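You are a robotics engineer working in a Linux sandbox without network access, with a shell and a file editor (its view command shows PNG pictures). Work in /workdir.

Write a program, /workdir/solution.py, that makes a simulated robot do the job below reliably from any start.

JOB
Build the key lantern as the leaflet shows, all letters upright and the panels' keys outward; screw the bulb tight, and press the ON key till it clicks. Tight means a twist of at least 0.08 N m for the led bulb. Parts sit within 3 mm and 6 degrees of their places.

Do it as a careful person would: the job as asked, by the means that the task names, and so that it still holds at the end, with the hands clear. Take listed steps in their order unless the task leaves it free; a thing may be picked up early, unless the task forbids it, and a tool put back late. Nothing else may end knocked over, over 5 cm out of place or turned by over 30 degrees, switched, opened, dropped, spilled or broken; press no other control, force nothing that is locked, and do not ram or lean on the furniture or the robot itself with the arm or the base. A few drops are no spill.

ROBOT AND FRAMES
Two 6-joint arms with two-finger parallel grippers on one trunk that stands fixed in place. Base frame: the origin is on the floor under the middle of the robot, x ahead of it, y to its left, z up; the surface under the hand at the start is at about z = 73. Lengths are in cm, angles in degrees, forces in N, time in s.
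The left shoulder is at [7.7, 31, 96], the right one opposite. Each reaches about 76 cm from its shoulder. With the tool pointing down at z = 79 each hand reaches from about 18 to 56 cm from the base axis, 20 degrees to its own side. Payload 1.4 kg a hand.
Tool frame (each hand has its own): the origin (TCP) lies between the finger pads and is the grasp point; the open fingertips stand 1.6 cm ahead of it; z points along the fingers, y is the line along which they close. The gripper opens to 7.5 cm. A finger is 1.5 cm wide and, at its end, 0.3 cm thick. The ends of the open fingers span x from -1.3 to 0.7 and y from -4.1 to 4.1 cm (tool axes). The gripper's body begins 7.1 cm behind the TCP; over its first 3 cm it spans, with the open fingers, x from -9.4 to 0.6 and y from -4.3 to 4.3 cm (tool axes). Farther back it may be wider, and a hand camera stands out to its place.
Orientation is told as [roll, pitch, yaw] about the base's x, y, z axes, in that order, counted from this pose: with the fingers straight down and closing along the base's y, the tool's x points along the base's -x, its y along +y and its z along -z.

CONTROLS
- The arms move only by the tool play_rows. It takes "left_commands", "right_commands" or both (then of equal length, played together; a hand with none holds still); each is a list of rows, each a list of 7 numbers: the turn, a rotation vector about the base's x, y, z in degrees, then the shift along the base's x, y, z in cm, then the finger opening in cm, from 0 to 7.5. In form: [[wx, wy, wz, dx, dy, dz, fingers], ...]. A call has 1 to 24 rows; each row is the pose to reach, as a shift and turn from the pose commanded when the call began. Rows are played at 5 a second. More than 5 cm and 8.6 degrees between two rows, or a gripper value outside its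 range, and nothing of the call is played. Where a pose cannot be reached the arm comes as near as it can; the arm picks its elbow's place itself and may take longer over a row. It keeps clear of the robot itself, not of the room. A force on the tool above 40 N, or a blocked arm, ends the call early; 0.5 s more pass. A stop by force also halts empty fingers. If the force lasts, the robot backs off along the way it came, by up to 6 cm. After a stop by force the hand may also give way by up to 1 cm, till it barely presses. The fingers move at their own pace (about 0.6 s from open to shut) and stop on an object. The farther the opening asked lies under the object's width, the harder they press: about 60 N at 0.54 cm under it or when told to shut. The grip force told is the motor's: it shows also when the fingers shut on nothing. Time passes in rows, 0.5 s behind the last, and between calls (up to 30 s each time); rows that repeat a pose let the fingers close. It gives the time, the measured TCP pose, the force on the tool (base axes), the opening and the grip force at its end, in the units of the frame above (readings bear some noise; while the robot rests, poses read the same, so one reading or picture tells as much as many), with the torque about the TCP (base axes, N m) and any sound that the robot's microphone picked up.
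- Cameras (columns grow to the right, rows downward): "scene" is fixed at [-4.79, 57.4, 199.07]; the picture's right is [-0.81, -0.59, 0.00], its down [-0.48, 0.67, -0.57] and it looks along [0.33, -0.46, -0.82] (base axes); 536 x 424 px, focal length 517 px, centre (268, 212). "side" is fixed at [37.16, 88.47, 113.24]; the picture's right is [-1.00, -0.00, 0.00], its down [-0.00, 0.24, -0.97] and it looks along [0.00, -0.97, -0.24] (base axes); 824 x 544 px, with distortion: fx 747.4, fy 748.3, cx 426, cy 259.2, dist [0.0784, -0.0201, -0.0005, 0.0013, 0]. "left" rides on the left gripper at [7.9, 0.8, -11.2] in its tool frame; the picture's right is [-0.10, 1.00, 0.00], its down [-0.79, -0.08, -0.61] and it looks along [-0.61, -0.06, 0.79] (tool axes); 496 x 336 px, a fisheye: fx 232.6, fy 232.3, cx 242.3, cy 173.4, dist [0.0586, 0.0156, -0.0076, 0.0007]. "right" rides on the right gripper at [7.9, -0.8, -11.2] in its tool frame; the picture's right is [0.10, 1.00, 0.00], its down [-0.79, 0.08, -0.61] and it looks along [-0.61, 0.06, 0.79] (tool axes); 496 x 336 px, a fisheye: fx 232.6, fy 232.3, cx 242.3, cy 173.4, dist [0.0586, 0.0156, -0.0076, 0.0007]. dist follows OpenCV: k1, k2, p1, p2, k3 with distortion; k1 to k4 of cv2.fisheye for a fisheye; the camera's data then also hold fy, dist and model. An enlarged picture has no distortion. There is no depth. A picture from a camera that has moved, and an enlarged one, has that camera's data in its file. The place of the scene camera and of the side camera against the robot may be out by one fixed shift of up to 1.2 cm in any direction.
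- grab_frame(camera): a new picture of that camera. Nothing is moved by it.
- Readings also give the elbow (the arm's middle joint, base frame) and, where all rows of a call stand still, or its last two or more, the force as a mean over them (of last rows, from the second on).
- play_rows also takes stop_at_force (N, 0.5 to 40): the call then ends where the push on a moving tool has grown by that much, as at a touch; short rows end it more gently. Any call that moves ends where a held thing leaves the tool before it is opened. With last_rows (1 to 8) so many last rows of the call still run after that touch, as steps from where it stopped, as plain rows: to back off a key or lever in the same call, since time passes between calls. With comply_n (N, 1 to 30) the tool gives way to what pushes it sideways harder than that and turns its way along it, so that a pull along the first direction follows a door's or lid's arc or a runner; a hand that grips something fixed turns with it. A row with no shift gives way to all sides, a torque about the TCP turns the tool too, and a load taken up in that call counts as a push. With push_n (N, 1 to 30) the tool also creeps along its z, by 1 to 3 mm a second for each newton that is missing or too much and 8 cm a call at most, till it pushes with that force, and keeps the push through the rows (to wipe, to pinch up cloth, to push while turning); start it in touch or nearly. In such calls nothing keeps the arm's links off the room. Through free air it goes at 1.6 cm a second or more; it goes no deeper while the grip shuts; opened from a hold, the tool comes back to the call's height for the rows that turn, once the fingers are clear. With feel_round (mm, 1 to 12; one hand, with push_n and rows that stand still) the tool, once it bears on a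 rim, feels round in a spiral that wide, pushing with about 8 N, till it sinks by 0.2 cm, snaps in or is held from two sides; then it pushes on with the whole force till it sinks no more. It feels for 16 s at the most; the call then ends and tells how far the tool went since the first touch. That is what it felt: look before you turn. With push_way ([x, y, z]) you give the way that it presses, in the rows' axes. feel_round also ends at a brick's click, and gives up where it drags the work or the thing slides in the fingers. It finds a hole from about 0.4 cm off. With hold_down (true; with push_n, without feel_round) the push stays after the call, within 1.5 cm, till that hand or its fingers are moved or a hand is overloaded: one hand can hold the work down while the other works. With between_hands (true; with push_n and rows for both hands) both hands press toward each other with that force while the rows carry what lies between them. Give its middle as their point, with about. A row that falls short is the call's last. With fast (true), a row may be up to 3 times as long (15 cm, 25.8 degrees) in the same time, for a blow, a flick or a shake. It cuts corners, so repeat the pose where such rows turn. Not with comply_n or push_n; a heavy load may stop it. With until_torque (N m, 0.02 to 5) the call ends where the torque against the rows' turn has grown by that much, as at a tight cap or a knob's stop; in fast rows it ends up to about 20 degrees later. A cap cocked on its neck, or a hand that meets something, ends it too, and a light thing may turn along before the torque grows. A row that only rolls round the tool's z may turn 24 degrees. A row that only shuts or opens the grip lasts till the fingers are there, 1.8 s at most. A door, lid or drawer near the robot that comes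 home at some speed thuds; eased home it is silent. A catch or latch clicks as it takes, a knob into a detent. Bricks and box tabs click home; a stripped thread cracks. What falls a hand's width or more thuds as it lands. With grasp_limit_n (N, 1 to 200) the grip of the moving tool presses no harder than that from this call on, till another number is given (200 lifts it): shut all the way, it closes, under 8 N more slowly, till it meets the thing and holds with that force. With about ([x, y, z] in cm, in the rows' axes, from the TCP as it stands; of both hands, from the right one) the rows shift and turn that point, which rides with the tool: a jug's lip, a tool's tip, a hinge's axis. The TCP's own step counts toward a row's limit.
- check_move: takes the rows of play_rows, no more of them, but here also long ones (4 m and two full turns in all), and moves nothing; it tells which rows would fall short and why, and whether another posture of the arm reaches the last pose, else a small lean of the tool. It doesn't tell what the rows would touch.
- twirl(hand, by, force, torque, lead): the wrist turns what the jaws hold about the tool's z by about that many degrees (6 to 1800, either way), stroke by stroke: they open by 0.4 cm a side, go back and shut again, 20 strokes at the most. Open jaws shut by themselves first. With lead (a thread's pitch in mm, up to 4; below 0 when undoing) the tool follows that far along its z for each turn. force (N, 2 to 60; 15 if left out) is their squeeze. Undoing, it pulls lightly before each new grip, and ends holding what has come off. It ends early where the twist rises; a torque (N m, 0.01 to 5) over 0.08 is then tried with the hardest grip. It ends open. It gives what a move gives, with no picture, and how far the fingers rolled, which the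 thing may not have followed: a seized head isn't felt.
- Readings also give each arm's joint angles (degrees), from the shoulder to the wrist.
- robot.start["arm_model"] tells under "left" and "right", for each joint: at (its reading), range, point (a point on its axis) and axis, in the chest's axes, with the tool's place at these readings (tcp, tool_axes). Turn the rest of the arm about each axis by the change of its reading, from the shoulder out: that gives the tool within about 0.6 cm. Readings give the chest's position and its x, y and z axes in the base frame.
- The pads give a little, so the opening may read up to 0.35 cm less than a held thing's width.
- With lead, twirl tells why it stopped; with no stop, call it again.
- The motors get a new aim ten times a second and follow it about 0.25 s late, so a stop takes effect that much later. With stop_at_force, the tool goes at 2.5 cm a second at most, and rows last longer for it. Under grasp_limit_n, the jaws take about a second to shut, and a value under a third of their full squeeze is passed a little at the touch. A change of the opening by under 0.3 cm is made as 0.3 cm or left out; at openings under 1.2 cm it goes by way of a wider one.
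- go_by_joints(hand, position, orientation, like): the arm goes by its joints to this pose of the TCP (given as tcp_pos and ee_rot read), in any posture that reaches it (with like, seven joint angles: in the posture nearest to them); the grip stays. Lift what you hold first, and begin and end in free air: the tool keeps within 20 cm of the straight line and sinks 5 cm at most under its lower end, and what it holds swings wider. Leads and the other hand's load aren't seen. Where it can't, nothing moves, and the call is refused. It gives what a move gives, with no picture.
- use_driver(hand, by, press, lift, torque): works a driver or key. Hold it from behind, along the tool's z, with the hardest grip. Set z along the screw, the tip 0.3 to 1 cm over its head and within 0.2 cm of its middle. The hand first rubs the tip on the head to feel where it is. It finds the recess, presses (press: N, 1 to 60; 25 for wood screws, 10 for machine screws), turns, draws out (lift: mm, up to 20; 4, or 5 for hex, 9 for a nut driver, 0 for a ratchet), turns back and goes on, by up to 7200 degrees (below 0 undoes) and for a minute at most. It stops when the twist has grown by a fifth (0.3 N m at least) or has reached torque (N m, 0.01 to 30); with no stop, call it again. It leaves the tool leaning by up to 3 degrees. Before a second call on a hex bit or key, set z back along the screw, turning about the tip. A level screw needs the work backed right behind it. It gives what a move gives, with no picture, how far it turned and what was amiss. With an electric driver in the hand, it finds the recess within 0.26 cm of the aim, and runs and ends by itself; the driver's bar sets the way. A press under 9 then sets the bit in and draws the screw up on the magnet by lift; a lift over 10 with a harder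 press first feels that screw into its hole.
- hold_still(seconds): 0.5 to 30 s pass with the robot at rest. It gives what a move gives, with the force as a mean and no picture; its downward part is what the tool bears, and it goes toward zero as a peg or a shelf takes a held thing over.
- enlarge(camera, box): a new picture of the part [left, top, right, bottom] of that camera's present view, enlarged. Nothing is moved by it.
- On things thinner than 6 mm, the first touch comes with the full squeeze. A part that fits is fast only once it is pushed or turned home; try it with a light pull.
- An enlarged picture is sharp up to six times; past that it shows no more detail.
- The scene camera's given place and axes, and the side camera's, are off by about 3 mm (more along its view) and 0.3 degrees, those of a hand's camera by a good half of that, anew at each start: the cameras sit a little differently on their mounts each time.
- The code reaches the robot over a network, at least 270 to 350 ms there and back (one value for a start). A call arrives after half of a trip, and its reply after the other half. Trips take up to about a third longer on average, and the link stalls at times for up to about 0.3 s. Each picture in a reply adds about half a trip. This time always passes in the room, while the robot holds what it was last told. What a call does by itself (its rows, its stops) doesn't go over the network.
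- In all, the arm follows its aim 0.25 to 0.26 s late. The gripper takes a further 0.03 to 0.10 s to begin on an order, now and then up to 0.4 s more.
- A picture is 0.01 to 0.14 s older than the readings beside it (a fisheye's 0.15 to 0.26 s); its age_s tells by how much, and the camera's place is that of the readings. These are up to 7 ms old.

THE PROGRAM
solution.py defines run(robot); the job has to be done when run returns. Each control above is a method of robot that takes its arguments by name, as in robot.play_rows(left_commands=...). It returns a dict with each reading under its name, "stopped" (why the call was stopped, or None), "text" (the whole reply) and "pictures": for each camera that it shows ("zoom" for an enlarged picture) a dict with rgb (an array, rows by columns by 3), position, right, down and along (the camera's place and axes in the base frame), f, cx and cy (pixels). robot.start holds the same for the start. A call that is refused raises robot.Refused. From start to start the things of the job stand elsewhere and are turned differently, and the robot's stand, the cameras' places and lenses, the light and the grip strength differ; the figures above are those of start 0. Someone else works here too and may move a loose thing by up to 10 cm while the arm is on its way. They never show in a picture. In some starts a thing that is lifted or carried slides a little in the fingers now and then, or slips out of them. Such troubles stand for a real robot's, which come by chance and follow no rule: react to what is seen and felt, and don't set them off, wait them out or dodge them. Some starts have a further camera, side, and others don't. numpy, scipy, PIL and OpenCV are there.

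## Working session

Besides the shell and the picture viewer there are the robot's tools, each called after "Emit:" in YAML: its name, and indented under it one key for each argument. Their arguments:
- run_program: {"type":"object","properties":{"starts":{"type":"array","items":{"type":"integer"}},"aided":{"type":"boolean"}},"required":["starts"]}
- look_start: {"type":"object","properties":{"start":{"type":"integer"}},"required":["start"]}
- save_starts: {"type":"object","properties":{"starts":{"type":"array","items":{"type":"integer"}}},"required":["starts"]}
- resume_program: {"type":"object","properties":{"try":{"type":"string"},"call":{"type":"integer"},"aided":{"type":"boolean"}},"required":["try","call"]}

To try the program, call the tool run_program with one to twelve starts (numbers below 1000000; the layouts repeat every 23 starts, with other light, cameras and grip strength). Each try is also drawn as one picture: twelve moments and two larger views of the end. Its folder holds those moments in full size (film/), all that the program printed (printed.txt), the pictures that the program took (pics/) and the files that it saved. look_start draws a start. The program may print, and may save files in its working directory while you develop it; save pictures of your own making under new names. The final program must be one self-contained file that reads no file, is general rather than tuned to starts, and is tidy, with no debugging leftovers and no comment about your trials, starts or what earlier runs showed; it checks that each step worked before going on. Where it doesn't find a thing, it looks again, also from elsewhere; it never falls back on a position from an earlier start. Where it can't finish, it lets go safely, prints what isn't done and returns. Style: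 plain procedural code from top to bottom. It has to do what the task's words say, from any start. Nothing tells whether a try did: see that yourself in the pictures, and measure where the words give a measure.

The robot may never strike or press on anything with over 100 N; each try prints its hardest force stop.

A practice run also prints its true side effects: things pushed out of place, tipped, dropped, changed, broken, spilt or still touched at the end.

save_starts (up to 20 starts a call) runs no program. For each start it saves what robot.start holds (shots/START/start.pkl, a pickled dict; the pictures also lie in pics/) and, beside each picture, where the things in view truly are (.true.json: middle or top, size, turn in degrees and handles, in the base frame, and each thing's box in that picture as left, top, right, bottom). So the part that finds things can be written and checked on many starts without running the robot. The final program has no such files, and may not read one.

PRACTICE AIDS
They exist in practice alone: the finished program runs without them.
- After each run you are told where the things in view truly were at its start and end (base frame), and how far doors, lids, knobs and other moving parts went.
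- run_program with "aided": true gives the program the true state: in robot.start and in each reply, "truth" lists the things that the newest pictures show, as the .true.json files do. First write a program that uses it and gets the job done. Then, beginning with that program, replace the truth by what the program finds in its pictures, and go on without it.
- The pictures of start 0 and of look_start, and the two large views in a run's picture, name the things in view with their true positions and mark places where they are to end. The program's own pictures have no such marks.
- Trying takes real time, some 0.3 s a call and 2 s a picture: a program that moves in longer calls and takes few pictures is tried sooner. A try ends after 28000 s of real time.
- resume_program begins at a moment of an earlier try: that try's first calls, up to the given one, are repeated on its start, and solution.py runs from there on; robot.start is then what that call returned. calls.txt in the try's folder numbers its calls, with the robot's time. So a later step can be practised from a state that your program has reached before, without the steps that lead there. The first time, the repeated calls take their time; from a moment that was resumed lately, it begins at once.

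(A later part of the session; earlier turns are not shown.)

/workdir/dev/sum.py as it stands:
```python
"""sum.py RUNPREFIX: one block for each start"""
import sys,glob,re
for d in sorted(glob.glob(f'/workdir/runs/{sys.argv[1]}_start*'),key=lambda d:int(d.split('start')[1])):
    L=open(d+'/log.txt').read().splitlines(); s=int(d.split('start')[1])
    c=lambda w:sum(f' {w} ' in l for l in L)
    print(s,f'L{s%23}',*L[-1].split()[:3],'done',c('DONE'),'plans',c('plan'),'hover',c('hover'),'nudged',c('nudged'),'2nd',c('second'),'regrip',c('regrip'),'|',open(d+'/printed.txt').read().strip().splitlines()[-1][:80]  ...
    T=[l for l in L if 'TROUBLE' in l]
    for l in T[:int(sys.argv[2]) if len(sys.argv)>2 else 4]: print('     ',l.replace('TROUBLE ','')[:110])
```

Emit:
run_program:
  starts: [149,150,151,152,153,154,155,156]
  aided: true

```text
start 149: the program ran to its end; ended at 1048 s after 559 calls; force stops 0; side effects: none; picture: runs/036_start149/film.png
truly, at the start (base frame, cm): lantern plinth middle [45.0, -8.8, 75.7], turned -117.0 degrees; frosted tube middle [53.7, 13.1, 77.9], turned -44.0 degrees; corner post middle [59.1, -30.2, 81.1], turned 92.0 degrees; corner post middle [59.3, -35.8, 81.1], turned 2.0 degrees; corner post middle [59.5, -41.4, 81.1], turned 92.0 degrees; corner post middle [59.7, -47.0, 81.1], turned -178.0 degrees; cream key panel middle [44.0, 25.1, 79.4], turned -97.0 degrees; red key panel middle [49.3, 24.5, 79.4], turned -97.0 degrees; cream key panel middle [60.1, 23.2, 79.4], turned -97.0 degrees; red key panel middle [54.7, 23.8, 79.4], turned -97.0 degrees; top frame middle [40.1, -30.4, 74.5], turned -124.0 degrees; lantern roof middle [36.4, -51.4, 75.2], turned -10.0 degrees; led bulb middle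 [42.5, 16.9, 75.6], turned 76.0 degrees; red keycap middle [50.6, -50.5, 74.6], turned -77.0 degrees; post board middle [50.7, -38.9, 74.5], turned -88.0 degrees
truly, at the end (base frame, cm): lantern plinth middle [40.1, -2.9, 75.7], turned 89.0 degrees; frosted tube middle [38.6, -2.9, 80.2], turned -48.0 degrees; corner post middle [43.5, -8.0, 81.4], turned 89.0 degrees; corner post middle [33.4, -7.8, 81.3], turned -1.0 degrees; corner post middle [43.6, 2.0, 81.3], turned 179.0 degrees; corner post middle [33.6, 2.2, 81.4], turned -91.0 degrees; cream key panel middle [44.1, -2.9, 81.7], turned 89.0 degrees; red key panel middle [38.5, -8.4, 81.7], turned -1.0 degrees; cream key panel middle [33.0, -2.8, 81.7], turned -91.0 degrees; red key panel middle [38.7, 2.6, 81.7], turned 179.0 degrees; top frame middle [38.5, -2.9, 88.0], turned -91.0 degrees; lantern roof middle [38.5, -2.8, 89.6], turned -91.0 degrees; led bulb middle [38.5, -2.9, 79.9], turned 136.0 degrees; red keycap middle [47.0, -3.1, 77.4], turned 90.0 degrees; post board middle [50.7, -38.9, 74.5], turned -88.0 degrees
cpu 75 placed 13

start 150: the program ran to its end; ended at 1110 s after 595 calls; force stops 0; side effects: none; picture: runs/036_start150/film.png
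truly, at the start (base frame, cm): lantern plinth middle [50.5, -7.0, 75.7], turned 96.0 degrees; frosted tube middle [44.5, 17.8, 77.9], turned -32.0 degrees; corner post middle [53.5, -25.6, 81.1], turned 90.0 degrees; corner post middle [53.5, -31.2, 81.1], turned 0.0 degrees; corner post middle [53.5, -36.8, 81.1], turned 90.0 degrees; corner post middle [53.5, -42.4, 81.1], turned 180.0 degrees; cream key panel middle [36.7, 28.9, 79.4], turned -95.0 degrees; red key panel middle [42.1, 28.4, 79.4], turned -95.0 degrees; cream key panel middle [52.8, 27.4, 79.4], turned -95.0 degrees; red key panel middle [47.5, 27.9, 79.4], turned -95.0 degrees; top frame middle [35.1, -23.1, 74.4], turned 92.0 degrees; lantern roof middle [42.8, -45.5, 75.5], turned 13.0 degrees; led bulb middle [43.7, 9.8, 74.7], turned -47.0 degrees; red keycap middle [58.1, -47.9, 73.7], turned -15.0 degrees; post board middle [44.8, -34.0, 74.5], turned -90.0 degrees; panel board middle [45.0, 23.1, 74.9], turned -95.0 degrees
truly, at the end (base frame, cm): lantern plinth middle [37.5, -3.6, 75.7], turned -9.0 degrees; frosted tube middle [37.7, -2.0, 80.2], turned 108.0 degrees; corner post middle [41.9, -7.7, 81.3], turned 81.0 degrees; corner post middle [32.0, -6.2, 81.3], turned -9.0 degrees; corner post middle [43.4, 2.2, 81.3], turned 171.0 degrees; corner post middle [33.5, 3.7, 81.4], turned -99.0 degrees; cream key panel middle [38.6, 3.4, 81.7], turned 171.0 degrees; red key panel middle [43.1, -2.9, 81.7], turned 81.0 degrees; cream key panel middle [36.8, -7.4, 81.7], turned -9.0 degrees; red key panel middle [32.3, -1.2, 81.7], turned -99.0 degrees; top frame middle [37.7, -2.0, 88.0], turned 171.0 degrees; lantern roof middle [37.7, -2.0, 89.6], turned 81.0 degrees; led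 bulb middle [37.7, -2.0, 79.9], turned -85.0 degrees; red keycap middle [36.4, -10.4, 77.4], turned -4.0 degrees; post board middle [44.8, -34.0, 74.5], turned -90.0 degrees; panel board middle [45.1, 23.1, 74.9], turned -96.0 degrees
cpu 86 placed 13

start 151: the program ran to its end; ended at 523 s after 264 calls; force stops 0; side effects: none; picture: runs/036_start151/film.png
truly, at the start (base frame, cm): lantern plinth middle [45.8, -7.1, 75.7], turned -112.0 degrees; frosted tube middle [35.6, 25.9, 77.5], turned -92.0 degrees; corner post middle [56.5, -30.4, 81.1], turned 109.0 degrees; corner post middle [58.3, -35.7, 81.1], turned 19.0 degrees; corner post middle [60.1, -41.0, 81.1], turned 109.0 degrees; corner post middle [62.0, -46.3, 81.1], turned -161.0 degrees; cream key panel middle [41.0, 23.0, 79.4], turned -90.0 degrees; red key panel middle [46.4, 23.0, 79.4], turned -90.0 degrees; cream key panel middle [57.2, 23.0, 79.4], turned -90.0 degrees; red key panel middle [51.8, 23.0, 79.4], turned -90.0 degrees; top frame middle [39.9, -39.2, 74.5], turned 26.0 degrees; lantern roof middle [47.2, -57.6, 75.3], turned 147.0 degrees; led bulb middle [41.5, 31.9, 74.4], turned 37.0 degrees; red keycap middle [56.2, -45.1, 74.6], turned -2.0 degrees; post board middle [51.0, -41.2, 74.5], turned -71.0 degrees
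truly, at the end (base frame, cm): lantern plinth middle [40.2, -3.8, 75.7], turned 87.0 degrees; frosted tube middle [35.6, 25.9, 77.5], turned -92.0 degrees; corner post middle [56.5, -30.4, 81.1], turned 109.0 degrees; corner post middle [58.3, -35.7, 81.1], turned 19.0 degrees; corner post middle [60.1, -41.0, 81.1], turned 109.0 degrees; corner post middle [62.0, -46.3, 81.1], turned -161.0 degrees; cream key panel middle [41.0, 23.0, 79.4], turned -90.0 degrees; red key panel middle [46.4, 23.0, 79.4], turned -90.0 degrees; cream key panel middle [57.2, 23.0, 79.4], turned -90.0 degrees; red key panel middle [51.8, 23.0, 79.4], turned -90.0 degrees; top frame middle [39.9, -39.2, 74.5], turned 26.0 degrees; lantern roof middle [47.2, -57.6, 75.3], turned 147.0 degrees; led bulb middle [37.9, -0.8, 78.3], turned -143.0 degrees; red keycap middle [47.1, -4.2, 77.4], turned 86.0 degrees; post board middle [51.0, -41.2, 74.5], turned -71.0 degrees
the fingers missed the bulb
cpu 56 placed 1

start 152: the program ran to its end; ended at 354 s after 142 calls; force stops 0; side effects: none; picture: runs/036_start152/film.png
truly, at the start (base frame, cm): lantern plinth middle [48.7, -2.9, 75.7], turned 13.0 degrees; frosted tube middle [43.3, 17.3, 77.9], turned 105.0 degrees; corner post middle [53.5, -20.6, 81.1], turned 90.0 degrees; corner post middle [53.5, -26.2, 81.1], turned 0.0 degrees; corner post middle [53.5, -31.8, 81.1], turned 90.0 degrees; corner post middle [53.5, -37.4, 81.1], turned 180.0 degrees; cream key panel middle [35.8, 29.1, 79.4], turned -91.0 degrees; red key panel middle [41.2, 29.0, 79.4], turned -91.0 degrees; cream key panel middle [51.9, 28.7, 79.4], turned -91.0 degrees; red key panel middle [46.5, 28.8, 79.4], turned -91.0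 degrees; top frame middle [35.2, -26.5, 74.5], turned 47.0 degrees; lantern roof middle [34.0, -42.8, 75.3], turned 91.0 degrees; led bulb middle [31.6, 18.0, 75.0], turned -161.0 degrees; red keycap middle [59.3, -20.5, 73.9], turned 96.0 degrees; post board middle [44.8, -29.0, 74.5], turned -90.0 degrees; panel board middle [44.4, 23.9, 74.9], turned -91.0 degrees
truly, at the end (base frame, cm): lantern plinth middle [37.2, 0.9, 75.7], turned 6.0 degrees; frosted tube middle [43.3, 17.3, 77.9], turned 105.0 degrees; corner post middle [53.5, -20.6, 81.1], turned 90.0 degrees; corner post middle [53.5, -26.2, 81.1], turned 0.0 degrees; corner post middle [53.5, -31.8, 81.1], turned 90.0 degrees; corner post middle [53.5, -37.4, 81.1], turned 180.0 degrees; cream key panel middle [35.8, 29.1, 79.4], turned -91.0 degrees; red key panel middle [41.2, 29.0, 79.4], turned -91.0 degrees; cream key panel middle [51.9, 28.7, 79.4], turned -91.0 degrees; red key panel middle [46.5, 28.8, 79.4], turned -91.0 degrees; top frame middle [35.2, -26.5, 74.5], turned 47.0 degrees; lantern roof middle [34.0, -42.8, 75.3], turned 91.0 degrees; led bulb middle [31.6, 18.0, 75.0], turned -161.0 degrees; red keycap middle [59.3, -20.5, 73.9], turned 96.0 degrees; post board middle [44.8, -29.0, 74.5], turned -90.0 degrees; panel board middle [44.4, 23.9, 74.9], turned -91.0 degrees
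no way to bring the keycap to its place
cpu 50 placed 0

start 153: the program ran to its end; ended at 28 s after 17 calls; force stops 0; side effects: none; picture: runs/036_start153/film.png
truly, at the start (base frame, cm): lantern plinth middle [50.0, -10.5, 75.7], turned 100.0 degrees; frosted tube middle [60.8, 4.6, 75.4], turned 88.0 degrees; corner post middle [57.5, -35.3, 81.1], turned 86.0 degrees; corner post middle [57.1, -40.9, 81.1], turned -4.0 degrees; corner post middle [56.7, -46.5, 81.1], turned 86.0 degrees; corner post middle [56.3, -52.1, 81.1], turned 176.0 degrees; cream key panel middle [37.2, 22.6, 79.4], turned -99.0 degrees; red key panel middle [42.6, 21.8, 79.4], turned -99.0 degrees; cream key panel middle [53.2, 20.2, 79.4], turned -99.0 degrees; red key panel middle [47.9, 21.0, 79.4], turned -99.0 degrees; top frame middle [37.7, -32.8, 74.4], turned -14.0 degrees; lantern roof middle [40.0, -55.5, 75.5], turned 118.0 degrees; led bulb middle [34.5, 7.5, 75.3], turned -95.0 degrees; red keycap middle [49.3, -44.6, 74.6], turned 118.0 degrees; post board middle [48.2, -43.1, 74.5], turned -94.0 degrees; panel board middle [45.1, 16.4, 74.9], turned -99.0 degrees
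truly, at the end (base frame, cm): lantern plinth middle [50.0, -10.5, 75.7], turned 100.0 degrees; frosted tube middle [60.8, 4.6, 75.4], turned 88.0 degrees; corner post middle [57.5, -35.3, 81.1], turned 86.0 degrees; corner post middle [57.1, -40.9, 81.1], turned -4.0 degrees; corner post middle [56.7, -46.5, 81.1], turned 86.0 degrees; corner post middle [56.3, -52.1, 81.1], turned 176.0 degrees; cream key panel middle [37.2, 22.6, 79.4], turned -99.0 degrees; red key panel middle [42.6, 21.8, 79.4], turned -99.0 degrees; cream key panel middle [53.2, 20.2, 79.4], turned -99.0 degrees; red key panel middle [47.9, 21.0, 79.4], turned -99.0 degrees; top frame middle [37.7, -32.8, 74.4], turned -14.0 degrees; lantern roof middle [40.0, -55.5, 75.5], turned 118.0 degrees; led bulb middle [34.5, 7.5, 75.3], turned -95.0 degrees; red keycap middle [49.3, -44.6, 74.6], turned 118.0 degrees; post board middle [48.2, -43.1, 74.5], turned -94.0 degrees
the right arm was stopped: stopped in row 20 (right hand): the arm was blocked; the commanded pose is now the measured one
cpu 2 placed 0

start 154: the program ran to its end; ended at 1137 s after 625 calls; force stops 0; side effects: none; picture: runs/036_start154/film.png
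truly, at the start (base frame, cm): lantern plinth middle [49.1, -5.2, 75.7], turned 175.0 degrees; frosted tube middle [42.6, 18.6, 77.9], turned 59.0 degrees; corner post middle [53.5, -25.6, 81.1], turned 90.0 degrees; corner post middle [53.5, -31.2, 81.1], turned 0.0 degrees; corner post middle [53.5, -36.8, 81.1], turned 90.0 degrees; corner post middle [53.5, -42.4, 81.1], turned 180.0 degrees; cream key panel middle [36.7, 29.2, 79.4], turned -93.0 degrees; red key panel middle [42.1, 28.9, 79.4], turned -93.0 degrees; cream key panel middle [52.9, 28.2, 79.4], turned -93.0 degrees; red key panel middle [47.5, 28.5, 79.4], turned -93.0 degrees; top frame middle [36.4, -22.8, 74.5], turned -95.0 degrees; lantern roof middle [33.8, -47.5, 75.4], turned 12.0 degrees; led bulb middle [56.4, 43.0, 74.4], turned -56.0 degrees; red keycap middle [52.8, -48.6, 73.9], turned -77.0 degrees; post board middle [44.8, -34.0, 74.5], turned -90.0 degrees; panel board middle [45.2, 23.7, 74.9], turned -93.0 degrees
truly, at the end (base frame, cm): lantern plinth middle [37.6, 0.8, 75.7], turned 1.0 degrees; frosted tube middle [37.6, 2.4, 80.2], turned -158.0 degrees; corner post middle [42.5, 7.5, 81.4], turned -179.0 degrees; corner post middle [32.7, -2.7, 81.3], turned 1.0 degrees; corner post middle [42.7, -2.5, 81.4], turned 91.0 degrees; corner post middle [32.5, 7.3, 81.3], turned -89.0 degrees; cream key panel middle [37.4, 7.9, 81.7], turned -179.0 degrees; red key panel middle [43.1, 2.6, 81.7], turned 91.0 degrees; cream key panel middle [37.6, -3.1, 81.7], turned 1.0 degrees; red key panel middle [32.1, 2.3, 81.7], turned -89.0 degrees; top frame middle [37.5, 2.4, 88.0], turned 1.0 degrees; lantern roof middle [37.5, 2.4, 89.6], turned -179.0 degrees; led bulb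 middle [37.6, 2.4, 79.9], turned -106.0 degrees; red keycap middle [37.8, -6.1, 77.4], turned 1.0 degrees; post board middle [44.8, -34.0, 74.5], turned -90.0 degrees; panel board middle [45.2, 23.7, 74.9], turned -93.0 degrees
cpu 90 placed 13

start 155: the program ran to its end; ended at 1077 s after 589 calls; force stops 0; side effects: none; picture: runs/036_start155/film.png
truly, at the start (base frame, cm): lantern plinth middle [47.5, -3.8, 75.7], turned -137.0 degrees; frosted tube middle [53.6, 18.8, 77.9], turned 98.0 degrees; corner post middle [53.3, -23.4, 81.1], turned 101.0 degrees; corner post middle [54.4, -28.9, 81.1], turned 11.0 degrees; corner post middle [55.5, -34.4, 81.1], turned 101.0 degrees; corner post middle [56.6, -39.9, 81.1], turned -169.0 degrees; cream key panel middle [37.4, 33.4, 79.4], turned -106.0 degrees; red key panel middle [42.6, 31.9, 79.4], turned -106.0 degrees; cream key panel middle [53.0, 28.8, 79.4], turned -106.0 degrees; red key panel middle [47.8, 30.4, 79.4], turned -106.0 degrees; top frame middle [36.4, -25.2, 74.5], turned 11.0 degrees; lantern roof middle [32.9, -47.3, 75.1], turned -9.0 degrees; led bulb middle [32.6, 19.0, 75.3], turned -57.0 degrees; red keycap middle [50.2, -25.7, 74.6], turned -62.0 degrees; post board middle [46.4, -33.3, 74.5], turned -79.0 degrees; panel board middle [44.4, 26.1, 74.9], turned -106.0 degrees
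truly, at the end (base frame, cm): lantern plinth middle [35.8, -0.2, 75.7], turned -174.0 degrees; frosted tube middle [36.0, -1.8, 80.2], turned 92.0 degrees; corner post middle [41.5, -6.2, 81.3], turned 96.0 degrees; corner post middle [31.5, -7.3, 81.3], turned 6.0 degrees; corner post middle [40.4, 3.7, 81.3], turned -174.0 degrees; corner post middle [30.5, 2.6, 81.3], turned -84.0 degrees; cream key panel middle [35.4, 3.7, 81.7], turned -174.0 degrees; red key panel middle [41.5, -1.2, 81.7], turned 96.0 degrees; cream key panel middle [36.5, -7.3, 81.7], turned 6.0 degrees; red key panel middle [30.5, -2.3, 81.7], turned -84.0 degrees; top frame middle [36.0, -1.8, 88.0], turned 96.0 degrees; lantern roof middle [36.0, -1.7, 89.5], turned 6.0 degrees; led bulb middle [36.0, -1.8, 79.9], turned 36.0 degrees; red keycap middle [35.1, 6.6, 77.4], turned -173.0 degrees; post board middle [46.4, -33.3, 74.5], turned -79.0 degrees; panel board middle [44.4, 26.1, 74.9], turned -106.0 degrees
cpu 85 placed 13

start 156: the program ran to its end; ended at 1612 s after 861 calls; force stops 0; side effects: none; picture: runs/036_start156/film.png
truly, at the start (base frame, cm): lantern plinth middle [47.0, 4.5, 75.7], turned -138.0 degrees; frosted tube middle [46.5, 23.8, 77.9], turned -128.0 degrees; corner post middle [52.4, -16.4, 81.1], turned 87.0 degrees; corner post middle [52.1, -22.0, 81.1], turned -3.0 degrees; corner post middle [51.9, -27.6, 81.1], turned 87.0 degrees; corner post middle [51.6, -33.2, 81.1], turned 177.0 degrees; cream key panel middle [38.5, 40.3, 79.4], turned -89.0 degrees; red key panel middle [43.9, 40.4, 79.4], turned -89.0 degrees; cream key panel middle [54.7, 40.5, 79.4], turned -89.0 degrees; red key panel middle [49.3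, 40.4, 79.4], turned -89.0 degrees; top frame middle [41.5, -16.3, 74.5], turned -175.0 degrees; lantern roof middle [31.3, -35.7, 75.5], turned -47.0 degrees; led bulb middle [32.2, 17.1, 74.4], turned 13.0 degrees; red keycap middle [43.8, -38.6, 73.9], turned 96.0 degrees; panel board middle [47.3, 35.4, 74.9], turned -89.0 degrees; post board middle [43.3, -24.4, 74.5], turned -93.0 degrees
truly, at the end (base frame, cm): lantern plinth middle [36.7, 2.8, 75.7], turned -175.0 degrees; frosted tube middle [36.9, 1.1, 80.2], turned -153.0 degrees; corner post middle [41.4, 6.6, 81.3], turned -175.0 degrees; corner post middle [32.2, -4.2, 81.3], turned 5.0 degrees; corner post middle [42.2, -3.4, 81.3], turned 95.0 degrees; corner post middle [31.4, 5.8, 81.4], turned -85.0 degrees; cream key panel middle [37.2, -4.3, 81.7], turned 5.0 degrees; red key panel middle [42.3, 1.7, 81.7], turned 94.0 degrees; cream key panel middle [36.4, 6.7, 81.7], turned -176.0 degrees; red key panel middle [31.3, 0.7, 81.7], turned -85.0 degrees; top frame middle [36.8, 1.2, 88.0], turned -85.0 degrees; lantern roof middle [36.8, 1.2, 89.6], turned 5.0 degrees; led bulb middle [36.8, 1.2, 79.9], turned 9.0 degrees; red keycap middle [36.2, 9.7, 77.4], turned -175.0 degrees; panel board middle [47.3, 35.4, 74.9], turned -89.0 degrees; post board middle [43.3, -24.4, 74.5], turned -93.0 degrees
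cpu 114 placed 13
```

```bash
cd /workdir; python3 dev/sum.py 036 6
```

```text
149 L11 323 c558 t=1043 done 14 plans 14 hover 15 nudged 0 2nd 5 regrip 0 | cpu 75 placed 13
150 L12 352 c594 t=1104 done 14 plans 15 hover 15 nudged 2 2nd 8 regrip 0 | cpu 86 placed 13
151 L13 132 c263 t=519 done 2 plans 6 hover 2 nudged 0 2nd 1 regrip 0 | cpu 56 placed 1
       68 c127 t=240 bulb no way to bring the bulb to its place
       71 c134 t=258 bulb no way to bring the bulb to its place
       74 c140 t=273 bulb no way to bring the bulb to its place
       77 c146 t=289 bulb no way to bring the bulb to its place
       80 c152 t=305 bulb no way to bring the bulb to its place
       83 c158 t=321 bulb no way to bring the bulb to its place
152 L14 64 c140 t=344 done 1 plans 1 hover 0 nudged 0 2nd 0 regrip 0 | cpu 50 placed 0
       40 c80 t=141 keycap no way to bring the keycap to its place
       43 c86 t=159 keycap no way to bring the keycap to its place
       46 c93 t=184 keycap no way to bring the keycap to its place
       49 c101 t=211 keycap no way to bring the keycap to its place
       52 c108 t=235 keycap no way to bring the keycap to its place
       55 c116 t=262 keycap no way to bring the keycap to its place
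153 L15 7 c14 t=20 done 0 plans 0 hover 0 nudged 0 2nd 0 regrip 0 | cpu 2 placed 0
154 L16 364 c624 t=1131 done 14 plans 17 hover 15 nudged 2 2nd 6 regrip 0 | cpu 90 placed 13
155 L17 338 c588 t=1071 done 14 plans 17 hover 13 nudged 4 2nd 5 regrip 1 | cpu 85 placed 13
       73 c147 t=276 bulb the left arm was stopped: out of reach
       77 c156 t=293 bulb the left arm was stopped: out of reach
156 L18 516 c860 t=1607 done 14 plans 18 hover 16 nudged 4 2nd 8 regrip 1 | cpu 114 placed 13
       98 c180 t=337 keycap the ON key has not clicked
      115 c207 t=391 keycap the ON key has not clicked
      132 c231 t=439 keycap the ON key has not clicked
      149 c256 t=492 keycap the ON key has not clicked
      166 c283 t=551 keycap the ON key has not clicked
      183 c307 t=602 keycap the ON key has not clicked
```

```bash
cd /workdir; ls src dev; wc -l src/*
```

```text
dev:
018_start0.pkl
018_start23.pkl
__pycache__
a1.py
a2.py
a3.py
a4.py
a5.py
a6.py
a7.py
a8.py
a9.py
armerr.pkl
b1.py
b2.py
b3.py
build.py
c1.py
cols.pkl
dims.py
e1.py
ex.py
f1.py
f2.py
feas.py
feas2.py
feas3.py
ins.py
kin.py
l.sh
lib.py
main.py
mont.py
p1.py
p2.py
p3.py
p4.py
p5.py
p6.py
q1.py
q2.py
q3.py
q4.py
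q5.py
r1.py
r10.py
r2.py
r3.py
r4.py
r5.py
r6.py
r7.py
r8.py
r9.py
s1.py
s2.py
sub.py
sum.py
t.py
top.py
top2.py
u1.py
u2.py
u3.py
v.py
vis0.py
w.py

src:
10_geometry.py
20_shapes.py
30_kinematics.py
40_belief.py
50_motion.py
60_vision.py
70_finding.py
80_planning.py
90_skills.py
95_job.py
    97 src/10_geometry.py
   213 src/20_shapes.py
    77 src/30_kinematics.py
   134 src/40_belief.py
   302 src/50_motion.py
   245 src/60_vision.py
   314 src/70_finding.py
   235 src/80_planning.py
   388 src/90_skills.py
   124 src/95_job.py
  2129 total
```

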